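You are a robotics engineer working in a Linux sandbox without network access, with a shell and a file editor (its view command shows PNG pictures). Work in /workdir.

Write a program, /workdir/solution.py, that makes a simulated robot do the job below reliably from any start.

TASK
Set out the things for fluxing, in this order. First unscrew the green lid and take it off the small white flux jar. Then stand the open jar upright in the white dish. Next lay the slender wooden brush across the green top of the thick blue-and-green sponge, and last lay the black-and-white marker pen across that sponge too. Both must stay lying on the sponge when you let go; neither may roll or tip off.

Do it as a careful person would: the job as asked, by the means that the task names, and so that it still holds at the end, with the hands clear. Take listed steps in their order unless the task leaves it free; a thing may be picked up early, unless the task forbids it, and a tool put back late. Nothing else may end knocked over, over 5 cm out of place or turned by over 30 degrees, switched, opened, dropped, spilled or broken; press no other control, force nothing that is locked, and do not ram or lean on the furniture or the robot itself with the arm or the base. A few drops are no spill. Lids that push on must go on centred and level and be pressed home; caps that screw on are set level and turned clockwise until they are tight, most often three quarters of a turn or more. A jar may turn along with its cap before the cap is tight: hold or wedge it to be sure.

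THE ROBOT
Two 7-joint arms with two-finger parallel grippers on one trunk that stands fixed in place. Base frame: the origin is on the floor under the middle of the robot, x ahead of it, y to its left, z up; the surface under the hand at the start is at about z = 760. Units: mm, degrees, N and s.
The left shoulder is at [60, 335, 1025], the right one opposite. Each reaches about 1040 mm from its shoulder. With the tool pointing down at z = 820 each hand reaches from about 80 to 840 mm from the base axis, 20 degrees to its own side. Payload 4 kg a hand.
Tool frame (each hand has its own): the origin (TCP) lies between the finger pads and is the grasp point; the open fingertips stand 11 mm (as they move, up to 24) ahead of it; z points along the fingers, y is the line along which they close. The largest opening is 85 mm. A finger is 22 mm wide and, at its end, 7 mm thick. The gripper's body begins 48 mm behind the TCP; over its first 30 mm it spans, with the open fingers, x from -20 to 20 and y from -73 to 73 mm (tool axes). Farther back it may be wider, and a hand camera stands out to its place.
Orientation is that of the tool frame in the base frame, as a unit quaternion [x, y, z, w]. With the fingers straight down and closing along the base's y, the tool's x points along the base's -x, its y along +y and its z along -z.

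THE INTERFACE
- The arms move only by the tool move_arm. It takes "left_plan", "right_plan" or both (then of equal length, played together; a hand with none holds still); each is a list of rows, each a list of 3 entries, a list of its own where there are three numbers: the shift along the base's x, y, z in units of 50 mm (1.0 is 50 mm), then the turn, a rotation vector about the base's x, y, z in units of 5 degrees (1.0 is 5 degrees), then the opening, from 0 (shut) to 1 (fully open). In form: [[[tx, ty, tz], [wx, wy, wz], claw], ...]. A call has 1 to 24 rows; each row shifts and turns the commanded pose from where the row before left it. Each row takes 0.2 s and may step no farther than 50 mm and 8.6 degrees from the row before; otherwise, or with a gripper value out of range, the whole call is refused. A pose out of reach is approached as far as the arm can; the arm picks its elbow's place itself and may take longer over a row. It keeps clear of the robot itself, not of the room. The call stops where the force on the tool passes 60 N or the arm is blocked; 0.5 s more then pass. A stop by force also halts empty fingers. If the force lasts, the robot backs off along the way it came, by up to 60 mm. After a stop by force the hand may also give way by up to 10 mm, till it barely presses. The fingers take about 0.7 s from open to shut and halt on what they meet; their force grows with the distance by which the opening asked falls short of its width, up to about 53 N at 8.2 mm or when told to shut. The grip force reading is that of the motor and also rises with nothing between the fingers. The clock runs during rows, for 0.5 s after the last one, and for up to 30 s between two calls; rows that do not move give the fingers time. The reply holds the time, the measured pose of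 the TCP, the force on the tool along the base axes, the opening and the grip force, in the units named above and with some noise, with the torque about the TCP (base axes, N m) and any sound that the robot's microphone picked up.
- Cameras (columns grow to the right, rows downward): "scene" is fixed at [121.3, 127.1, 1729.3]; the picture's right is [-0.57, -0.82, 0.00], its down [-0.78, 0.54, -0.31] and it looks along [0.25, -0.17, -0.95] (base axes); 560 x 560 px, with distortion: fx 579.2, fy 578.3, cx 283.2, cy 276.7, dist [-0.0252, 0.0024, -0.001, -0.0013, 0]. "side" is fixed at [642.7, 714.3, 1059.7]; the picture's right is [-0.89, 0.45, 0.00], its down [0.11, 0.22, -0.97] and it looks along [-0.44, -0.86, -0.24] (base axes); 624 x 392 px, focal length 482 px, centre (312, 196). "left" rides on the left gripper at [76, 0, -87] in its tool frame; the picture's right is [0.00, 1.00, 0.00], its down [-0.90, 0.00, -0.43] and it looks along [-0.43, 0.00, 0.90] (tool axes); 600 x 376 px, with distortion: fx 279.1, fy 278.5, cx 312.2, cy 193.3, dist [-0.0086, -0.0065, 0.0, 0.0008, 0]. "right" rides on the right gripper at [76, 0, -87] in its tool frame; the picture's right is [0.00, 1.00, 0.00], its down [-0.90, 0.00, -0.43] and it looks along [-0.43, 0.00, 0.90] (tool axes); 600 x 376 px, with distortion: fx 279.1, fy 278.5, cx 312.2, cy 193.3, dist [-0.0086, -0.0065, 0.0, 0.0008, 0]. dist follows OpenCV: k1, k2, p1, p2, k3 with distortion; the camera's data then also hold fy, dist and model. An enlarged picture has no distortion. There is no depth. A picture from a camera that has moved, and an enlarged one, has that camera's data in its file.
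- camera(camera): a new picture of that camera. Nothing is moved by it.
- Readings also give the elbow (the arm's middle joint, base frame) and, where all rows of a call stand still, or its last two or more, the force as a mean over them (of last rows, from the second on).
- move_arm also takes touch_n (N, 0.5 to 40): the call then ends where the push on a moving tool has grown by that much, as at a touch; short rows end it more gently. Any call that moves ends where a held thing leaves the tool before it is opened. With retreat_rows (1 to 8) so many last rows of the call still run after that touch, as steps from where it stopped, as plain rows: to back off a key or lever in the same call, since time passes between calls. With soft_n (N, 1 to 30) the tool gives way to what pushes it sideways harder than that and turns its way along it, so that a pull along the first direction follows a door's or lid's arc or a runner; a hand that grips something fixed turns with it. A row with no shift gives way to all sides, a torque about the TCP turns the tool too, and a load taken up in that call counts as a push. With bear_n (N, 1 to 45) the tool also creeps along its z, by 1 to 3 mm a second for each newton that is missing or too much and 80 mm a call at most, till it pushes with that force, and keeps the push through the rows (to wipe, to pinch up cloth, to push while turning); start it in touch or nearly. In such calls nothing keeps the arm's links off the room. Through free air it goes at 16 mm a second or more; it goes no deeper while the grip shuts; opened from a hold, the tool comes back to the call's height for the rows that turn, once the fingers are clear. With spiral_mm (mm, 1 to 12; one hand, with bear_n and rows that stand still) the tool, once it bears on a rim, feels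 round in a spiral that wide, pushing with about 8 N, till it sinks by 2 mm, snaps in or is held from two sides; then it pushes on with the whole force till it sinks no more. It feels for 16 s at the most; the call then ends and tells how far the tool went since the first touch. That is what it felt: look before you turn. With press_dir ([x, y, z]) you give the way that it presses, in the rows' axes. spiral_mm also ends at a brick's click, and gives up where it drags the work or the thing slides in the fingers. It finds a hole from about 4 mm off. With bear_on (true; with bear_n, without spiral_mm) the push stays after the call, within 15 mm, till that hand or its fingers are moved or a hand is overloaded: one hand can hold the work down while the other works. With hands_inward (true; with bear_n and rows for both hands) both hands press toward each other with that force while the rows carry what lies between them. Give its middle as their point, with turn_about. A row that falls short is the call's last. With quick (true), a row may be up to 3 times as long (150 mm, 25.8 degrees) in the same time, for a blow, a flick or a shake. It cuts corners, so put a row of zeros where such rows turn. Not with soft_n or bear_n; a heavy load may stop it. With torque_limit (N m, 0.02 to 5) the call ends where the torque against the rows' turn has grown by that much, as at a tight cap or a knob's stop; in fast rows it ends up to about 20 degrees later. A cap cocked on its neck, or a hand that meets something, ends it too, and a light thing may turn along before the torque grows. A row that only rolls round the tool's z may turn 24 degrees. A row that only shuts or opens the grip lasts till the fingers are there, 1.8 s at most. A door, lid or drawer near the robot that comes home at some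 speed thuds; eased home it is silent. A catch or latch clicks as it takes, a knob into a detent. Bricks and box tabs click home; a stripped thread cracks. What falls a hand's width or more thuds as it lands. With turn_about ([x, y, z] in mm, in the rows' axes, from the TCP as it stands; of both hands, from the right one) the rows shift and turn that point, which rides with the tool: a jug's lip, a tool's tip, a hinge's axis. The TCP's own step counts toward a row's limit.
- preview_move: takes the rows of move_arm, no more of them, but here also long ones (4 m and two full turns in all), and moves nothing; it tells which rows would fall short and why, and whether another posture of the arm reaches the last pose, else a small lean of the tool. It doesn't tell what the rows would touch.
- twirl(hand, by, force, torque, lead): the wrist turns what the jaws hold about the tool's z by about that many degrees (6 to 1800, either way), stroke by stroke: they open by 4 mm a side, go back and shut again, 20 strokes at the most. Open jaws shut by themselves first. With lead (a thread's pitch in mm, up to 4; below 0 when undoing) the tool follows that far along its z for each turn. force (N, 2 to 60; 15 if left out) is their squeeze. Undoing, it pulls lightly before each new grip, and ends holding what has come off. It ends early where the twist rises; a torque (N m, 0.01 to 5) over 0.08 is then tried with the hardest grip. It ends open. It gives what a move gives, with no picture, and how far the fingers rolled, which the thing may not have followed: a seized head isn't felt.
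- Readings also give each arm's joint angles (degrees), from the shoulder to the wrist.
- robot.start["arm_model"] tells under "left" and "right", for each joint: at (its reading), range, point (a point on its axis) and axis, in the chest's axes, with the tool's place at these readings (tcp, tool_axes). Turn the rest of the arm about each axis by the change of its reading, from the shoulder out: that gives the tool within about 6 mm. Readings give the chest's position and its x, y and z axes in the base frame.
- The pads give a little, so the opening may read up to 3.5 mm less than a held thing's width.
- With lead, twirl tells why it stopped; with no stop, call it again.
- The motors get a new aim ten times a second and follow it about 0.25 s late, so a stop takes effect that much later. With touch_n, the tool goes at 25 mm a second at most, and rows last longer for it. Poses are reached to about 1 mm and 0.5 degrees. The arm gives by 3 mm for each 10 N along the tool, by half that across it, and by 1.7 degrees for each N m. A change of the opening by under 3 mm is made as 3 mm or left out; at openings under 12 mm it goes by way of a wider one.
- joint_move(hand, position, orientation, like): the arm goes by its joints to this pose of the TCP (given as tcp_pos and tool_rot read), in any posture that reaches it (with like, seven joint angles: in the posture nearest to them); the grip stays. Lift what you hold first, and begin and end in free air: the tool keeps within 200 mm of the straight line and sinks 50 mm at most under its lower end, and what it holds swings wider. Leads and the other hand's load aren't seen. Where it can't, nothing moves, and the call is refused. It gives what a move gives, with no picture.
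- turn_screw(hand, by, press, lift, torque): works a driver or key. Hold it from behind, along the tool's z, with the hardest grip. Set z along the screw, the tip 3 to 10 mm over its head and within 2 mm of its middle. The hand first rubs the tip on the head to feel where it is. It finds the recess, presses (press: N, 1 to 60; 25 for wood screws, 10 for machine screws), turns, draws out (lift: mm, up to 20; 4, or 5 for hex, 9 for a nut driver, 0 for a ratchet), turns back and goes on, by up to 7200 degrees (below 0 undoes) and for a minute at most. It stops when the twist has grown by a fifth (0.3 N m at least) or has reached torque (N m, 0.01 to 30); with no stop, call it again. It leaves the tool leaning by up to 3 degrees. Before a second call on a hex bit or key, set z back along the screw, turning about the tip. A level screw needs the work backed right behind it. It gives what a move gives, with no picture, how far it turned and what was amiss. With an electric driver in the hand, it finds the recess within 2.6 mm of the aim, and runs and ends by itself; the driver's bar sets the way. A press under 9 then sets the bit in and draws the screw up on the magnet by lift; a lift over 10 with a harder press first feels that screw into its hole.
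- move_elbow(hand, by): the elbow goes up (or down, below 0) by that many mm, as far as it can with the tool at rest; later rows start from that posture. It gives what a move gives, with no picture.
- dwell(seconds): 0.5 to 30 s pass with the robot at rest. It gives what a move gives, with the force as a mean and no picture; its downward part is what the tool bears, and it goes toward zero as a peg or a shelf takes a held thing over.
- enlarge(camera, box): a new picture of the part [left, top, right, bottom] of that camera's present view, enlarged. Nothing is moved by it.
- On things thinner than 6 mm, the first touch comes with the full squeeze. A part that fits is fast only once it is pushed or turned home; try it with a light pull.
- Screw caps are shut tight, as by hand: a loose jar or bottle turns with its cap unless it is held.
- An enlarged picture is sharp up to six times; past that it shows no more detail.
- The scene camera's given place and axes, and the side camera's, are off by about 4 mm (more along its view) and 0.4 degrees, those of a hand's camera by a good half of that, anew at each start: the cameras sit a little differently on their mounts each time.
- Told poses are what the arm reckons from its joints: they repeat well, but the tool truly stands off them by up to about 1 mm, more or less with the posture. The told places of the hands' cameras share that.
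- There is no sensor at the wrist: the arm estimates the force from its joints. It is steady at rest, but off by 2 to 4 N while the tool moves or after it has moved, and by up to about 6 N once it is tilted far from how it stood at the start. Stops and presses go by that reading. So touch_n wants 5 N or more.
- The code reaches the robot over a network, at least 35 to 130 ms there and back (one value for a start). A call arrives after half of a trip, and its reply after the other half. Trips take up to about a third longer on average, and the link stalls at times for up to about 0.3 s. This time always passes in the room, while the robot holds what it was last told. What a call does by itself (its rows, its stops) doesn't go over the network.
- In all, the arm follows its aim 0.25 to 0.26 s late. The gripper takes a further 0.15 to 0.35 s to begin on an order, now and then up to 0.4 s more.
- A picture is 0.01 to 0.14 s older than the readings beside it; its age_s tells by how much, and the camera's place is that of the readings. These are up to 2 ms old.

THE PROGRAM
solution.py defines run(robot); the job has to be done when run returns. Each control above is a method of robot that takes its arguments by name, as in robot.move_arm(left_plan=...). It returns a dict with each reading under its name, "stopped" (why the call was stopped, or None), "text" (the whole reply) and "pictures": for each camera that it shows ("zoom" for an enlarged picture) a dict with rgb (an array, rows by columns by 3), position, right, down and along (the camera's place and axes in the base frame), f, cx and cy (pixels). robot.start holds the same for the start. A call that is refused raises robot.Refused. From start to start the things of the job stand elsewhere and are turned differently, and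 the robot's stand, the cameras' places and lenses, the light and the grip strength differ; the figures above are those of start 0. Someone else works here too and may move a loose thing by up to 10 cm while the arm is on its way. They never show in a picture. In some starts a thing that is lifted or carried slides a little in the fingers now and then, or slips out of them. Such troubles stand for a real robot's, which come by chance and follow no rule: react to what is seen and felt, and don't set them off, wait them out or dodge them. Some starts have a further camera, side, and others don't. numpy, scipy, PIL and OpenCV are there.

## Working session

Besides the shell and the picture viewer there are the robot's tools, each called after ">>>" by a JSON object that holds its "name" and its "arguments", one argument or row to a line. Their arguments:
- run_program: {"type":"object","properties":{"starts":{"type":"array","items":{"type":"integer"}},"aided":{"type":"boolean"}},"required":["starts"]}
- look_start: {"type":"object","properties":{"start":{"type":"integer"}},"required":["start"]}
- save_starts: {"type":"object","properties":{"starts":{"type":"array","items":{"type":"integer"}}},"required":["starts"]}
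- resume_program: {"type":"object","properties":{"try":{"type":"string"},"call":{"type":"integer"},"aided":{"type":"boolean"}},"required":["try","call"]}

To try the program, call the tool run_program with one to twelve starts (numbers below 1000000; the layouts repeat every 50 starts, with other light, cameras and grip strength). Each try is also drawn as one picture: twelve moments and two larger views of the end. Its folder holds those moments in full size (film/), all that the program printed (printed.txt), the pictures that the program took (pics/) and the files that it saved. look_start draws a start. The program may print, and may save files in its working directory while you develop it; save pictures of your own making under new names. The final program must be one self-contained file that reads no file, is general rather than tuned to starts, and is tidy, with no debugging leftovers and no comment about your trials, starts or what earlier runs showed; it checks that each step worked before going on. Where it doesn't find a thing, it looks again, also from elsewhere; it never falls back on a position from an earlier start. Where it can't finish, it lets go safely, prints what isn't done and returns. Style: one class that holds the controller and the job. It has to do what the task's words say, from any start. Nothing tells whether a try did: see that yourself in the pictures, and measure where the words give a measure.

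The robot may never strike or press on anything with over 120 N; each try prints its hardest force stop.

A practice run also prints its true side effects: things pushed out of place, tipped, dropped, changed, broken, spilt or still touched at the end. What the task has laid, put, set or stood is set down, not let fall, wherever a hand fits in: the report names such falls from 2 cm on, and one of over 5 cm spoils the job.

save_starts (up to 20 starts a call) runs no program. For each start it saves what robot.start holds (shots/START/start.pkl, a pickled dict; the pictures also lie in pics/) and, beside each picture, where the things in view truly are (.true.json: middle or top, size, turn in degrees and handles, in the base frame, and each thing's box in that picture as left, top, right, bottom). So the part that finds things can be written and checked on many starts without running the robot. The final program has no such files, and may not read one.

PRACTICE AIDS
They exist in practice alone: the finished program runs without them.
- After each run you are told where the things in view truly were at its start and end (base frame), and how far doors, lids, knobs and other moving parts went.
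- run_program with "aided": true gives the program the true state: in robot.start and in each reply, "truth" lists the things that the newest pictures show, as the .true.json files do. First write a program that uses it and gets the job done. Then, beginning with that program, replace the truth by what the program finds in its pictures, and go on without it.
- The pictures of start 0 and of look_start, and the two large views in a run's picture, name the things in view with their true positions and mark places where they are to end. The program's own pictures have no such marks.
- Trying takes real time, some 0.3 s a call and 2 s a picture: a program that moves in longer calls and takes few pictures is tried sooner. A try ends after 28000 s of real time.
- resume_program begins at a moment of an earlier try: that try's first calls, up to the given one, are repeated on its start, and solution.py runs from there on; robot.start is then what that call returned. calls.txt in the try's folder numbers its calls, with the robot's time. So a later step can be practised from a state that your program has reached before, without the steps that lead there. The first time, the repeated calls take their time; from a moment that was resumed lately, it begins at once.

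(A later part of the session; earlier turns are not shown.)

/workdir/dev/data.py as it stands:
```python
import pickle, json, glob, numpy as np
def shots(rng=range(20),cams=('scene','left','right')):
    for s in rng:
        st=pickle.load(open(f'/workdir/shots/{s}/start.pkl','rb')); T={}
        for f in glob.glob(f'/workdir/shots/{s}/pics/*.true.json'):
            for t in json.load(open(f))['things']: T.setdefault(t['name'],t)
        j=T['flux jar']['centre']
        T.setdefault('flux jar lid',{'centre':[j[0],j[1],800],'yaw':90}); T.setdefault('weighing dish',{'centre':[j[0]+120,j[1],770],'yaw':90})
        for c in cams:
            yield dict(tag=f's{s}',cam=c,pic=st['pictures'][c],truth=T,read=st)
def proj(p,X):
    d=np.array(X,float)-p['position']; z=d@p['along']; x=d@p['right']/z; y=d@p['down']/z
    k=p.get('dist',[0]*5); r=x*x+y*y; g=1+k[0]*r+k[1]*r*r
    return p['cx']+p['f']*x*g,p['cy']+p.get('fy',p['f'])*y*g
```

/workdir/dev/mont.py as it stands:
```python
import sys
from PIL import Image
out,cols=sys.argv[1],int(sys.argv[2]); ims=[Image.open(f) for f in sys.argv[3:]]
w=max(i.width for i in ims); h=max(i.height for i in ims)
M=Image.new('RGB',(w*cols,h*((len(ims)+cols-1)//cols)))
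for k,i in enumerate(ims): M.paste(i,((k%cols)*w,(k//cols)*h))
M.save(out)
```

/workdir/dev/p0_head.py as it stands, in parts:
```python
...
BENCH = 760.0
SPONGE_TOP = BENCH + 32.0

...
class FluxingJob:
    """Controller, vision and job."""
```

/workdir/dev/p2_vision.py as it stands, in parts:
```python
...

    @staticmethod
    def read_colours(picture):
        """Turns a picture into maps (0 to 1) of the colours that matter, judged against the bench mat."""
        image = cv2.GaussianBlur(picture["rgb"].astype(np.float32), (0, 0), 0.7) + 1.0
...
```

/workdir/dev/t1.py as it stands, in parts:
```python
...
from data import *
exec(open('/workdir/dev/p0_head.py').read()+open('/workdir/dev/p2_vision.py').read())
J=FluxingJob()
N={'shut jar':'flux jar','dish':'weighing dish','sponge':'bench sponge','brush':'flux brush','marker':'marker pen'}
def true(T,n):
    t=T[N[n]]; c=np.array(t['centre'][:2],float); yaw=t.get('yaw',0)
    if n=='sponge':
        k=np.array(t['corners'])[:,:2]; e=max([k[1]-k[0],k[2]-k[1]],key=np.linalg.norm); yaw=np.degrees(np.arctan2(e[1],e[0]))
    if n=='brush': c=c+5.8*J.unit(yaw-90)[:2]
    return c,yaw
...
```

```bash
cd /workdir; cat > dev/tab2.py <<'E'
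import sys; sys.path.insert(0,'/workdir/dev')
from t1 import *
for d in shots(cams=('scene',)):
    T=d['truth']; r=d['read']
    print(d['tag'],' '.join('%s(%d,%d,%d)'%(n[:6],*true(T,n)[0],true(T,n)[1]) for n in N), 'chest',np.round(r['chest position']), np.round(np.degrees(np.arctan2(r['chest axes'][0][1],r['chest axes'][0][0])),1))
    print('     L',r['left_tcp_pos'],r['left_joint angles'],'R',r['right_tcp_pos'],r['right_joint angles'])
st=pickle.load(open('/workdir/shots/0/start.pkl','rb'))
print(st['arm_model']); print(st.keys())
E
python3 dev/tab2.py
```

```text
s0 shut j(400,200,90) dish(520,200,90) sponge(352,-337,-46) brush(514,0,90) marker(476,-182,109) chest [   0.   -0. 1025.] 0.0
     L [434.3, 151.3, 1073.6] [-0.6, 17.9, -36.1, 83.7, 10.5, 81.9, 144.3] R [473.3, -267.4, 1076.6] [-35.9, 31.5, -75.5, 82.2, 30.4, 89.2, 142.4]
s1 shut j(350,250,90) dish(470,250,90) sponge(314,-113,-53) brush(464,50,90) marker(304,42,103) chest [  -0.    0. 1025.] 0.0
     L [534.4, 440.8, 1024.0] [7.5, 27.3, 33.7, 78.5, -15.0, 78.6, -153.8] R [535.0, -96.2, 986.5] [10.0, 35.8, -29.6, 72.1, 17.3, 76.4, 141.0]
s2 shut j(350,200,90) dish(470,200,90) sponge(390,-418,66) brush(464,0,90) marker(333,-128,-115) chest [   0.   -0. 1025.] 0.0
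     L [445.0, 114.4, 1034.7] [7.7, 22.1, -31.4, 84.6, 11.6, 76.7, 140.2] R [460.7, -288.5, 1046.5] [-42.8, 36.3, -84.4, 89.3, 36.3, 87.2, 137.7]
s3 shut j(350,150,90) dish(470,150,90) sponge(327,-240,-75) brush(464,-50,90) marker(323,-96,-81) chest [   0.    0. 1025.] 0.0
     L [503.8, 205.2, 1027.6] [-7.7, 26.0, -36.4, 81.7, 15.5, 77.2, 150.6] R [499.4, -213.5, 1017.5] [-17.6, 30.1, -52.3, 83.9, 23.9, 77.7, 144.0]
s4 shut j(450,150,90) dish(570,150,90) sponge(528,-184,-3) brush(564,-50,90) marker(415,-205,-56) chest [  -0.    0. 1025.] 0.0
     L [499.0, 216.0, 993.1] [-8.8, 26.4, -35.3, 87.5, 15.9, 71.1, 151.1] R [546.1, -308.0, 991.0] [-30.7, 39.6, -61.3, 80.6, 34.6, 79.7, 149.2]
s5 shut j(400,200,90) dish(520,200,90) sponge(434,-344,-67) brush(514,0,90) marker(334,161,-81) chest [   0.    0. 1025.] 0.0
     L [492.6, 229.2, 1025.5] [-7.3, 22.5, -29.7, 85.4, 11.3, 75.1, 156.6] R [505.7, -199.9, 1010.0] [-14.0, 30.9, -49.6, 83.2, 23.7, 76.8, 143.1]
s6 shut j(450,250,90) dish(570,250,90) sponge(396,-198,3) brush(564,50,90) marker(421,-20,-9) chest [  -0.   -0. 1025.] 0.0
     L [492.5, 228.3, 993.3] [-16.7, 27.9, -45.5, 89.0, 20.4, 71.8, 148.0] R [528.0, -130.7, 1005.7] [1.1, 34.3, -39.4, 74.3, 21.5, 78.7, 140.5]
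s7 shut j(450,200,90) dish(570,200,90) sponge(467,-143,59) brush(564,0,90) marker(565,-219,74) chest [   0.   -0. 1025.] 0.0
     L [485.7, 244.8, 1052.5] [-19.9, 23.8, -46.9, 83.1, 17.4, 80.5, 152.5] R [516.1, -169.5, 991.4] [-7.4, 33.1, -45.0, 81.5, 23.6, 75.0, 141.0]
s8 shut j(400,150,90) dish(520,150,90) sponge(404,-446,-40) brush(514,-50,90) marker(357,-213,-55) chest [  -0.   -0. 1025.] 0.0
     L [447.5, 105.7, 1058.6] [11.2, 21.6, -27.9, 80.0, 10.1, 80.9, 140.9] R [456.5, -295.0, 1062.0] [-44.4, 34.5, -84.5, 87.8, 34.3, 88.7, 140.1]
s9 shut j(400,250,90) dish(520,250,90) sponge(502,-283,22) brush(514,50,90) marker(359,6,21) chest [   0.    0. 1025.] 0.0
     L [539.3, 320.1, 994.5] [-25.8, 32.4, -45.0, 82.0, 23.1, 75.1, 159.3] R [424.5, -176.6, 1064.3] [-17.2, 19.6, -55.2, 88.2, 16.2, 80.6, 140.9]
s10 shut j(350,150,90) dish(470,150,90) sponge(370,-25,75) brush(464,-50,90) marker(322,-215,-170) chest [  -0.    0. 1025.] 0.0
     L [469.4, 274.1, 1085.9] [-30.6, 22.5, -57.2, 81.7, 18.9, 86.0, 154.0] R [508.6, -191.3, 1045.1] [-12.7, 30.5, -50.8, 77.1, 23.3, 83.1, 143.2]
s11 shut j(450,150,90) dish(570,150,90) sponge(618,-316,-62) brush(564,-50,90) marker(485,-98,81) chest [  -0.    0. 1025.] 0.0
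     L [514.2, 173.5, 1017.1] [-5.0, 30.0, -39.6, 78.9, 18.9, 77.7, 145.2] R [483.3, -248.9, 1003.3] [-30.8, 34.6, -68.9, 90.1, 32.8, 78.1, 138.4]
s12 shut j(350,250,90) dish(470,250,90) sponge(353,-356,-9) brush(464,50,90) marker(322,-56,-26) chest [   0.   -0. 1025.] 0.0
     L [485.5, 244.9, 1067.6] [-3.7, 18.4, -21.1, 81.6, 6.6, 81.0, 162.5] R [492.6, -230.5, 995.5] [-24.2, 32.8, -60.1, 88.8, 29.1, 75.3, 140.5]
s13 shut j(400,150,90) dish(520,150,90) sponge(523,-454,77) brush(514,-50,90) marker(362,-69,-39) chest [   0.   -0. 1025.] 0.0
     L [439.3, 135.2, 1088.1] [11.0, 17.3, -22.5, 79.5, 6.6, 84.5, 146.6] R [515.7, -382.4, 1019.1] [31.8, 30.6, 62.8, 85.7, -27.3, 80.3, -147.6]
s14 shut j(400,200,90) dish(520,200,90) sponge(496,-394,-78) brush(514,0,90) marker(386,-10,-145) chest [   0.   -0. 1025.] 0.0
     L [441.2, 128.7, 1068.2] [-1.6, 21.9, -43.5, 81.5, 15.0, 82.5, 138.3] R [466.2, -280.1, 1055.2] [-40.4, 34.8, -81.6, 87.0, 34.5, 87.6, 139.0]
s15 shut j(350,250,90) dish(470,250,90) sponge(361,-103,-25) brush(464,50,90) marker(369,125,81) chest [  -0.    0. 1025.] 0.0
     L [457.4, 293.7, 1065.9] [-41.5, 26.4, -71.5, 87.3, 25.3, 84.1, 149.3] R [375.3, -26.1, 1060.4] [40.0, 18.0, -5.3, 82.3, 1.7, 79.8, 134.7]
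s16 shut j(400,150,90) dish(520,150,90) sponge(544,-360,86) brush(514,-50,90) marker(348,-218,-131) chest [   0.   -0. 1025.] 0.0
     L [451.0, 88.1, 1058.4] [17.2, 22.5, -21.9, 77.7, 8.3, 81.4, 141.1] R [479.3, -256.9, 1045.2] [-34.4, 35.3, -77.1, 85.5, 34.5, 86.2, 137.5]
s17 shut j(400,200,90) dish(520,200,90) sponge(534,-148,-34) brush(514,0,90) marker(384,-158,-141) chest [   0.   -0. 1025.] 0.0
     L [480.2, 253.5, 1042.5] [-15.6, 20.9, -37.1, 85.9, 12.8, 77.5, 157.7] R [430.0, -163.2, 1083.6] [-9.6, 18.4, -47.1, 83.6, 13.5, 83.8, 142.7]
s18 shut j(400,250,90) dish(520,250,90) sponge(450,-239,40) brush(514,50,90) marker(536,-116,8) chest [  -0.   -0. 1025.] 0.0
     L [484.4, 246.2, 1005.6] [-10.2, 21.9, -30.1, 90.2, 11.4, 71.0, 158.1] R [512.8, -180.1, 979.6] [-9.9, 33.4, -46.7, 84.3, 24.8, 72.9, 140.6]
s19 shut j(350,200,90) dish(470,200,90) sponge(341,-146,-13) brush(464,0,90) marker(358,-26,-6) chest [  -0.    0. 1025.] 0.0
     L [487.3, 240.8, 1071.8] [-3.0, 18.8, -21.0, 80.3, 6.7, 82.1, 162.0] R [502.8, -206.4, 982.4] [-15.7, 32.1, -50.3, 87.4, 25.4, 72.4, 142.0]
{'left': {'at': [-0.6, 17.86, -36.12, 83.66, 10.53, 81.91, 144.27], 'range': [[-175.0, 175.0], [-126.0, 126.0], [-175.0, 175.0], [2.0, 145.0], [-175.0, 175.0], [-117.0, 117.0], [-175.0, 175.0]], 'point': [[60.0, 330.0, -128.4], [59.9, 335.4, 0.0], [124.4, 342.4, 200.2], [185.4, 337.9, 401.6], [349.5, 212.4, 373.4], [434.5, 151.1, 358.4], [434.4, 151.0, 191.0]], 'axis': [[0.0, 0.0, -1.0], [-0.0105, 0.9999, 0.0], [0.3066, 0.0032, 0.9518], [0.5526, 0.8136, -0.1808], [0.8041, -0.5775, -0.1412], [0.5833, 0.8122, 0.0002], [-0.0003, 0.0004, -1.0]], 'slides': [False, False, False, False, False, False, False], 'tcp': [434.4, 151.0, 48.9], 'tool_axes': [[-1.0, -0.0008, 0.0003], [-0.0008, 1.0, 0.0004], [-0.0003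, 0.0004, -1.0]]}, 'right': {'at': [-35.94, 31.46, -75.51, 82.18, 30.39, 89.17, 142.41], 'range': [[-175.0, 175.0], [-126.0, 126.0], [-175.0, 175.0], [2.0, 145.0], [-175.0, 175.0], [-117.0, 117.0], [-175.0, 175.0]], 'point': [[60.0, -330.0, -128.4], [56.8, -334.4, 0.0], [142.0, -404.0, 179.5], [227.5, -464.0, 362.1], [389.2, -332.3, 362.6], [473.0, -267.5, 361.2], [473.1, -267.4, 193.7]], 'axis': [[0.0, 0.0, 1.0], [0.587, 0.8096, 0.0], [-0.4225, 0.3063, -0.853], [-0.5217, 0.6874, 0.5052], [-0.7917, -0.6107, 0.0133], [-0.6108, 0.7918, -0.0008], [-0.0013, 0.0, 1.0]], 'slides': [False, False, False, False, False, False, False], 'tcp': [473.3, -267.4, 51.7], 'tool_axes': [[-1.0, -0.0009, -0.0013], [-0.0009, 1.0, 0.0], [0.0013, 0.0, -1.0]]}}
dict_keys(['stopped', 'text', 't', 'left_tcp_pos', 'left_tool_rot', 'left_ft_force', 'left_moment', 'left_grip_width', 'left_grasp_force', 'left_joint angles', 'left_elbow', 'right_tcp_pos', 'right_tool_rot', 'right_ft_force', 'right_moment', 'right_grip_width', 'right_grasp_force', 'right_joint angles', 'right_elbow', 'chest position', 'chest axes', 'pictures', 'arm_model'])
```

```bash
cd /workdir; cat > dev/p1_control.py <<'E'

    def __init__(self, robot):
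        self.robot = robot
        self.now = robot.start
        self.hands = {hand: SimpleNamespace(heading=0.0, claw=1.0, load=None) for hand in SIDE}
        self.seen = {}
        self.room = self.mat = None

    # ------------------------------------------------------------------ controller

    @staticmethod
    def unit(heading):
        return np.array([np.cos(np.radians(heading)), np.sin(np.radians(heading)), 0.0])

    @staticmethod
    def wrap(angle, period=360.0):
        return (angle + period / 2) % period - period / 2

    @staticmethod
    def facing(heading, pitch):
        return Rotation.from_euler("ZYZ", [heading, 90.0 + pitch, 180.0], degrees=True)

    def tcp(self, hand):
        return np.array(self.now[hand + "_tcp_pos"], float)

    def turn(self, hand):
        return Rotation.from_quat(self.now[hand + "_tool_rot"])

    def width(self, hand):
        return self.now[hand + "_grip_width"]

    def adopt(self, hand):
        """Takes the measured pose of a hand as its commanded one."""
        state = self.hands[hand]
        state.position, state.turn = self.tcp(hand), self.turn(hand)
        x, y, z = state.turn.as_matrix().T
        state.heading += self.wrap(np.degrees(np.arctan2(y[0], -y[1])) - state.heading)
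        state.pitch = np.degrees(np.arctan2(-z[2], x[2]))

    def plan(self, hand, position, heading, pitch, step, pivot=0.0):
        """Rows that take the point `pivot` mm ahead of the TCP straight to a position."""
        state = self.hands[hand]
        start = state.position + state.turn.apply([0.0, 0.0, pivot])
        lean = (state.turn * self.facing(state.heading, state.pitch).inv()).as_rotvec(degrees=True)
        swing = np.hypot(heading - state.heading, pitch - state.pitch) + np.linalg.norm(lean)
        count = int(np.ceil(max(np.linalg.norm(position - start) / step, swing / 7.0, 1.0)))
        rows, last_position, last_turn = [], state.position, state.turn
        for part in np.arange(1, count + 1) / count:
            turn = Rotation.from_rotvec((1 - part) * lean, degrees=True) * self.facing(
                state.heading + part * (heading - state.heading), state.pitch + part * (pitch - state.pitch))
            place = start + part * (position - start) - turn.apply([0.0, 0.0, pivot])
            rows.append([((place - last_position) / 50).tolist(),
                         ((turn * last_turn.inv()).as_rotvec(degrees=True) / 5).tolist(), state.claw])
            last_position, last_turn = place, turn
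        return rows

    def move(self, hand, position, heading=None, pitch=None, step=40.0, pivot=0.0, **options):
        """Moves a hand in a straight line; False if something stopped it."""
        state = self.hands[hand]
        heading = state.heading if heading is None else heading
        pitch = state.pitch if pitch is None else pitch
        rows = self.plan(hand, position, heading, pitch, step, pivot)
        for first in range(0, len(rows), 24):
            self.now = self.robot.move_arm(**{hand + "_plan": rows[first:first + 24]}, **options)
            if self.now["stopped"]:
                self.adopt(hand)
                return False
        state.heading, state.pitch, state.turn = heading, pitch, self.facing(heading, pitch)
        state.position = position - state.turn.apply([0.0, 0.0, pivot])
        return True

    def reach(self, hand, position, heading=None, pitch=None, step=40.0):
        """Moves a hand through free air and makes sure that it arrives."""
        state = self.hands[hand]
        heading = state.heading if heading is None else heading
        pitch = state.pitch if pitch is None else pitch
        for _ in range(3):
            if not self.move(hand, position, heading, pitch, step):
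                raise RuntimeError(f"the {hand} hand was stopped: {self.now['stopped']}")
            twist = np.degrees((self.turn(hand) * state.turn.inv()).magnitude())
            if np.linalg.norm(self.tcp(hand) - position) < 2.5 and twist < 1.5:
                return
            self.adopt(hand)
        raise RuntimeError(f"the {hand} hand cannot reach {np.round(position)}")

    def feel(self, hand, position, step=3.0, force=6.0):
        """Moves slowly and stops at a touch; True if the hand got all the way."""
        return self.move(hand, position, step=step, touch_n=force)

    def grip(self, hand, opening):
        state = self.hands[hand]
        state.claw = min(opening / 85.0, 1.0)
        self.now = self.robot.move_arm(**{hand + "_plan": [[[0, 0, 0], [0, 0, 0], state.claw]]})

    def park(self, hand):
        """Lifts a hand to its own side, into the posture from which all its moves begin."""
        side, state = SIDE[hand], self.hands[hand]
        self.now = self.robot.joint_move(hand=hand, position=[400.0, side * 430.0, 1050.0],
                                         orientation=self.facing(0.0, 65.0).as_quat().tolist(),
                                         like=[-35.0, 20.0, -25.0, 100.0, 10.0, 40.0, 0.0])
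        state.heading = 0.0
        self.adopt(hand)
E
cat > dev/dbg.py <<'E'


class Spy:
    NAMES = {'flux jar': 'jar', 'flux jar lid': 'lid', 'weighing dish': 'dish', 'flux brush': 'brush', 'marker pen': 'marker', 'bench sponge': 'sponge'}

    def __init__(s, robot):
        s.r = robot; s.start = robot.start; s.Refused = robot.Refused; s.n = 0; s.truth = {}; s.log = open('log.txt', 'w'); s.data = []
        s.note(robot.start)

    def say(s, *a):
        print(*a, file=s.log); s.log.flush()

    def note(s, rep):
        for k in rep.get('truth') or []:
            if k['name'] in s.NAMES:
                n = s.NAMES[k['name']]; v = (k['centre'], k.get('yaw'), k.get('tilt'))
                if s.truth.get(n, (0,))[0] != v: s.say('      TRUE', n, *v)
                s.truth[n] = (v, k)

    def __getattr__(s, name):
        def call(**kw):
            import sys
            s.n += 1
            f = sys._getframe(1); st = []
            while f and len(st) < 4 and f.f_code.co_name != 'run': st.append(f.f_code.co_name); f = f.f_back
            try: rep = getattr(s.r, name)(**kw)
            except s.Refused as e:
                s.say(s.n, name, 'REFUSED', e); raise
            h = kw.get('hand') or ('left' if 'left_plan' in kw else 'right')
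            if name == 'preview_move': s.say(s.n, 'preview', rep['text'][:300])
            elif 'left_tcp_pos' in rep:
                s.last = rep
                s.say(s.n, '<'.join(st), h[0].upper(), 't', rep['t'], rep[h + '_tcp_pos'], 'F', rep[h + '_ft_force'], 'w', rep[h + '_grip_width'], 'J', [round(j) for j in rep[h + '_joint angles']], ('STOP ' + str(rep['stopped'])) if rep['stopped'] else '', rep.get('sound') or '')
            else: s.say(s.n, '<'.join(st), name, kw)
            s.note(rep)
            if name == 'camera' and rep.get('truth'):
                p = dict(rep['pictures'][kw['camera']])
                s.data.append(dict(tag='c%d' % s.n, cam=kw['camera'], pic=p, truth={v[1]['name']: v[1] for v in s.truth.values()}, read={k: v for k, v in getattr(s, 'last', s.start).items() if k.startswith(('left', 'right'))}))
            return rep
        return call

    def save(s):
        import pickle
        if s.data: pickle.dump(s.data, open('data.pkl', 'wb'))
E
sed -i 's/^SPONGE_TOP = BENCH + 32.0/SPONGE_TOP = BENCH + 32.0\nSIDE = {"left": 1.0, "right": -1.0}\nUP = np.array([0.0, 0.0, 1.0])/' dev/p0_head.py
python3 - <<'E'
s=open('/workdir/dev/p2_vision.py').read()
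i=s.index('\n    @staticmethod\n    def unit(heading)')
open('/workdir/dev/p2_vision.py','w').write(s[:i])
t=open('/workdir/dev/t1.py').read().replace("open('/workdir/dev/p0_head.py').read()+","open('/workdir/dev/p0_head.py').read()+open('/workdir/dev/p1_control.py').read()+").replace("J=FluxingJob()","J=FluxingJob.__new__(FluxingJob)")
open('/workdir/dev/t1.py','w').write(t)
E
cat > dev/e6.py <<'E'


def run(robot):
    spy = Spy(robot); J = FluxingJob(spy)
    for h in SIDE:
        J.park(h); print(h, J.now['text'][:200].replace('\n', ' '), J.now[h + '_joint angles'])
    for c in ('scene', 'left', 'right'): spy.camera(camera=c)
    for x, y in ((350, 150), (350, 250), (450, 150), (450, 250), (290, 100), (300, 330), (450, 340)):
        for hd in (-55, -80, -110, -140):
            p = np.array([x, y, 860.]) - 11 * J.unit(hd)
            rows = J.plan('left', p + [0, 0, 60], hd, 23, 45)
            t = spy.preview_move(left_plan=rows + [[[0, 0, -1.4], [0, 0, 0], 1.]] * 2)['text']
            try:
                J.reach('left', p + [0, 0, 60], hd, 23); J.reach('left', p); r = 'ok'
            except RuntimeError as e: r = str(e)
            print(x, y, hd, r, np.round(J.now['left_joint angles']), '|', t[:150])
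            J.move('left', J.hands['left'].position + [0, 0, 80])
            J.park('left')
E
cat dev/p0_head.py dev/p1_control.py dev/p2_vision.py dev/dbg.py dev/e6.py > solution.py; python3 -c "import ast;ast.parse(open('solution.py').read())"
```

```text
(no output)
```

>>> {"name": "run_program", "arguments": {
  "starts": [1],
  "aided": true
}}

```text
start 1: the program ran to its end; ended at 386 s after 150 calls; force stops 0; side effects: none; picture: runs/008_start1/film.png
truly, at the start (base frame, mm): flux jar middle [350.0, 250.0, 781.0], turned 90.0 degrees; white weighing dish top [470.0, 250.0, 762.0], turned 90.0 degrees; flux brush middle [459.0, 50.0, 766.0], turned 90.0 degrees; bench sponge middle [314.0, -113.0, 776.0]; marker pen middle [304.0, 42.0, 769.0], turned 103.0 degrees; inspection stamp middle [625.0, -120.0, 788.0], turned 100.0 degrees; batch card middle [710.0, -140.0, 760.0], turned 93.0 degrees; clean filter cassette middle [675.0, -250.0, 766.0], turned 90.0 degrees; potentiometer shaft middle [707.0, 380.0, 778.0], turned to 150.0 degrees (shut 0.0, open 300.0); potentiometer shaft middle [721.0, 417.0, 778.0], turned to 150.0 degrees (shut 0.0, open 300.0); potentiometer shaft middle [684.0, 325.0, 778.0], turned to 150.0 degrees (shut 0.0, open 300.0); bagged potentiometer middle [690.0, 357.0, 769.0], turned 5.0 degrees; potentiometer shaft middle [698.0, 341.0, 778.0], turned to 150.0 degrees (shut 0.0, open 300.0); bagged potentiometer middle [712.0, 398.0, 768.0], turned -70.0 degrees; bagged potentiometer middle [703.0, 381.0, 766.0], turned -3.0 degrees; bagged potentiometer middle [722.0, 442.0, 768.0], turned 30.0 degrees
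truly, at the end (base frame, mm): flux jar middle [350.0, 250.0, 781.0], turned 90.0 degrees; white weighing dish top [470.0, 250.0, 762.0], turned 90.0 degrees; flux brush middle [459.0, 50.0, 766.0], turned 90.0 degrees; bench sponge middle [314.0, -113.0, 776.0]; marker pen middle [304.0, 42.0, 769.0], turned 103.0 degrees; flux jar lid middle [350.0, 250.0, 800.0], turned 90.0 degrees; weighing dish middle [470.0, 250.0, 770.0], turned 90.0 degrees; potentiometer shaft middle [684.0, 325.0, 778.0], turned to 150.0 degrees (shut 0.0, open 300.0); bagged potentiometer middle [690.0, 357.0, 769.0], turned 5.0 degrees; potentiometer shaft middle [698.0, 341.0, 778.0], turned to 150.0 degrees (shut 0.0, open 300.0); bagged potentiometer middle [688.0, 325.0, 766.0], turned 178.0 degrees; bagged potentiometer middle [703.0, 381.0, 766.0], turned -3.0 degrees; bagged potentiometer middle [712.0, 398.0, 768.0], turned -70.0 degrees; bagged potentiometer middle [701.0, 342.0, 766.0], turned -161.0 degrees; ink pad middle [710.0, -385.0, 765.0], turned -180.0 degrees; bagged potentiometer middle [718.0, 419.0, 766.0], turned -37.0 degrees
truly, parts that move: potentiometer shaft turns from 0 (shut) to 300 (open) degrees: 150 at the start, 150 to 150 on the way, 150 at the end; potentiometer shaft turns from 0 (shut) to 300 (open) degrees: 150 at the start, 150 to 150 on the way, 150 at the end; potentiometer shaft turns from 0 (shut) to 300 (open) degrees: 150 at the start, 150 to 150 on the way, 150 at the end; potentiometer shaft turns from 0 (shut) to 300 (open) degrees: 150 at the start, 150 to 150 on the way, 150 at the end; potentiometer shaft turns from 0 (shut) to 300 (open) degrees: 150 at the start, 150 to 150 on the way, 150 at the end; potentiometer shaft turns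 from 0 (shut) to 300 (open) degrees: 150 at the start, 150 to 150 on the way, 150 at the end; lead wire turns from 0 (shut) to 100 (open) degrees: -0.1 at the start, -0.1 to -0.1 on the way, -0.1 at the end; potentiometer shaft turns from 0 (shut) to 300 (open) degrees: 150 at the start, 150 to 150 on the way, 150 at the end
 259. 920.] [-145.   -8.  -86.  145.  -68.   63.  139.] | left hand would fall short: row 5, 6, 7, 8, 9, 10, 11, 12 (row 5: joint 4 at its end (1 is at the shoulder); short by 10.0 mm and 3.0 degrees; another
350 250 -80 ok [-51.  52. -12. 130. -54.  59. 175.] | every row is in reach
350 250 -110 ok [-29.  53.  -2. 108. -39.  80. 166.] | every row is in reach
350 250 -140 ok [-18.  59. -10.  89. -21.  93. 159.] | every row is in reach
450 150 -55 the left hand cannot reach [444. 159. 920.] [ -82.   30.  -80.  145. -129.   11.  176.] | left hand would fall short: row 7, 8, 9, 10, 11, 12 (row 7: joint 4 at its end (1 is at the shoulder); short by 31.0 mm and 7.0 degrees; another postu
450 150 -80 ok [-13.  51.   8. 124. -81.  74. 175.] | every row is in reach
450 150 -110 ok [-11.  57.   1.  95. -53.  85. 156.] | every row is in reach
450 150 -140 ok [ -4.  67.  -6.  66. -33. 103. 148.] | every row is in reach
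450 250 -55 ok [-81.  84. -68. 137. -44.  -4. 146.] | every row is in reach
450 250 -80 ok [-28.  52.   6. 116. -66.  77. 170.] | every row is in reach
450 250 -110 ok [-19.  58.   4.  88. -45.  93. 158.] | every row is in reach
450 250 -140 ok [-16.  69. -12.  63. -22. 108. 150.] | every row is in reach
290 100 -55 the left hand cannot reach [284. 109. 920.] [-42. -18. -11. 145. -58.  42.  93.] | left hand would fall short: row 4, 5, 6, 7, 8, 9, 10, 11, 12 (row 4: joint 4 at its end (1 is at the shoulder); short by 11.0 mm and 2.0 degrees; no c
290 100 -80 the left hand cannot reach [288. 111. 920.] [-126.  -28.  -57.  145.  -62.   88.  140.] | left hand would fall short: row 6, 7, 8, 9, 10, 11, 12, 13, 14, 15 (row 6: joint 4 at its end (1 is at the shoulder); short by 16.0 mm and 4.0 degrees
290 100 -110 ok [-13.  50.  -6. 128. -59.  64. 175.] | every row is in reach
290 100 -140 ok [  5.  54.   0. 104. -41.  84. 165.] | every row is in reach
300 330 -55 ok [-112.   71.  -53.  141.   -9.   26.  129.] | every row is in reach
300 330 -80 ok [-59.  51.  -2. 125. -41.  69. 176.] | every row is in reach
300 330 -110 ok [-45.  54.  -8. 107. -25.  81. 165.] | every row is in reach
300 330 -140 ok [-34.  59. -18.  94.  -8.  92. 159.] | every row is in reach
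450 340 -55 ok [-57.  51. -11. 127. -72.  60. 175.] | every row is in reach
450 340 -80 ok [-37.  54.   8. 106. -56.  84. 165.] | every row is in reach
450 340 -110 ok [-34.  62.  -5.  79. -34.  96. 153.] | every row is in reach
450 340 -140 ok [-28.  74. -28.  55.  -6. 114. 145.] | every row is in reach
```

```bash
cd /workdir; cat runs/008_start1/printed.txt | cut -c1-330 | head -14; grep -c . runs/008_start1/log.txt; grep park runs/008_start1/log.txt | head -8; python3 dev/mont.py /tmp/m.png 3 runs/008_start1/pics/*_scene.png runs/008_start1/pics/*_left.png runs/008_start1/pics/*_right.png; ls runs/008_start1/pics
```

```text
left t: 10.1 left_tcp_pos: [400.3, 429.6, 1049.8] left_tool_rot: [0.976, 0.0, 0.216, -0.002] left_ft_force: [0.9, 0.5, -2.4] left_moment: [0.03, -0.1, -0.05] left_grip_width: 85.1 left_grasp_force: 0.1 lef [-22.2, -8.6, 2.8, 119.1, -13.2, 47.4, 32.0]
right t: 16.3 left_tcp_pos: [400.3, 429.7, 1049.9] left_tool_rot: [0.976, 0.001, 0.216, -0.002] left_ft_force: [0.2, 1.6, -2.2] left_moment: [-0.13, -0.12, -0.14] left_grip_width: 85.1 left_grasp_force: 0.1 [-25.3, -8.5, 0.6, 119.1, -14.5, 47.6, 33.8]
350 150 -55 the left hand cannot reach [344. 159. 920.] [-19. -13.   8. 145. -62.  35. 100.] | left hand would fall short: row 5, 6, 7, 8, 9, 10, 11, 12 (row 5: joint 4 at its end (1 is at the shoulder); short by 28.0 mm and 6.0 degrees; no clea
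350 150 -80 ok [-69.  82. -66. 140.  27.   7.  80.] | every row is in reach
350 150 -110 ok [ -9.  52.   8. 115. -55.  80. 173.] | every row is in reach
350 150 -140 ok [ -2.  58.  -1.  91. -35.  92. 161.] | every row is in reach
350 250 -55 the left hand cannot reach [344. 259. 920.] [-145.   -8.  -86.  145.  -68.   63.  139.] | left hand would fall short: row 5, 6, 7, 8, 9, 10, 11, 12 (row 5: joint 4 at its end (1 is at the shoulder); short by 10.0 mm and 3.0 degrees; another
350 250 -80 ok [-51.  52. -12. 130. -54.  59. 175.] | every row is in reach
350 250 -110 ok [-29.  53.  -2. 108. -39.  80. 166.] | every row is in reach
350 250 -140 ok [-18.  59. -10.  89. -21.  93. 159.] | every row is in reach
450 150 -55 the left hand cannot reach [444. 159. 920.] [ -82.   30.  -80.  145. -129.   11.  176.] | left hand would fall short: row 7, 8, 9, 10, 11, 12 (row 7: joint 4 at its end (1 is at the shoulder); short by 31.0 mm and 7.0 degrees; another postu
450 150 -80 ok [-13.  51.   8. 124. -81.  74. 175.] | every row is in reach
450 150 -110 ok [-11.  57.   1.  95. -53.  85. 156.] | every row is in reach
450 150 -140 ok [ -4.  67.  -6.  66. -33. 103. 148.] | every row is in reach
156
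1 park L t 10.1 [400.3, 429.6, 1049.8] F [0.9, 0.5, -2.4] w 85.1 J [-22, -9, 3, 119, -13, 47, 32]  
2 park R t 16.3 [400.2, -430.7, 1049.8] F [0.9, 0.8, 0.1] w 85.1 J [-25, -8, 1, 119, -14, 48, 34]  
11 park L t 25.0 [399.8, 429.9, 1050.2] F [1.4, 0.8, -3.6] w 85.1 J [-27, -9, 0, 119, -15, 48, 35]  
16 park L t 39.1 [400.2, 429.8, 1050.4] F [-0.2, -0.3, -3.0] w 85.1 J [-26, -8, 0, 119, -15, 48, 34]  
21 park L t 52.5 [400.0, 429.3, 1049.8] F [-0.3, 0.1, -2.7] w 85.1 J [-15, -9, 9, 119, -12, 47, 30]  
26 park L t 66.2 [399.7, 429.9, 1050.6] F [-0.1, 0.7, -2.1] w 85.1 J [-26, -9, 0, 119, -14, 48, 33]  
32 park L t 81.8 [399.9, 429.7, 1049.7] F [2.0, 2.0, -4.2] w 85.1 J [-26, -8, 0, 119, -14, 48, 33]  
37 park L t 94.5 [400.1, 429.5, 1050.3] F [-0.7, 1.0, -2.7] w 85.1 J [-28, -9, -2, 119, -15, 48, 34]  
000_left.json
000_left.png
000_right.json
000_right.png
000_scene.json
000_scene.png
000_side.json
000_side.png
005_scene.json
005_scene.png
006_left.json
006_left.png
007_right.json
007_right.png
```

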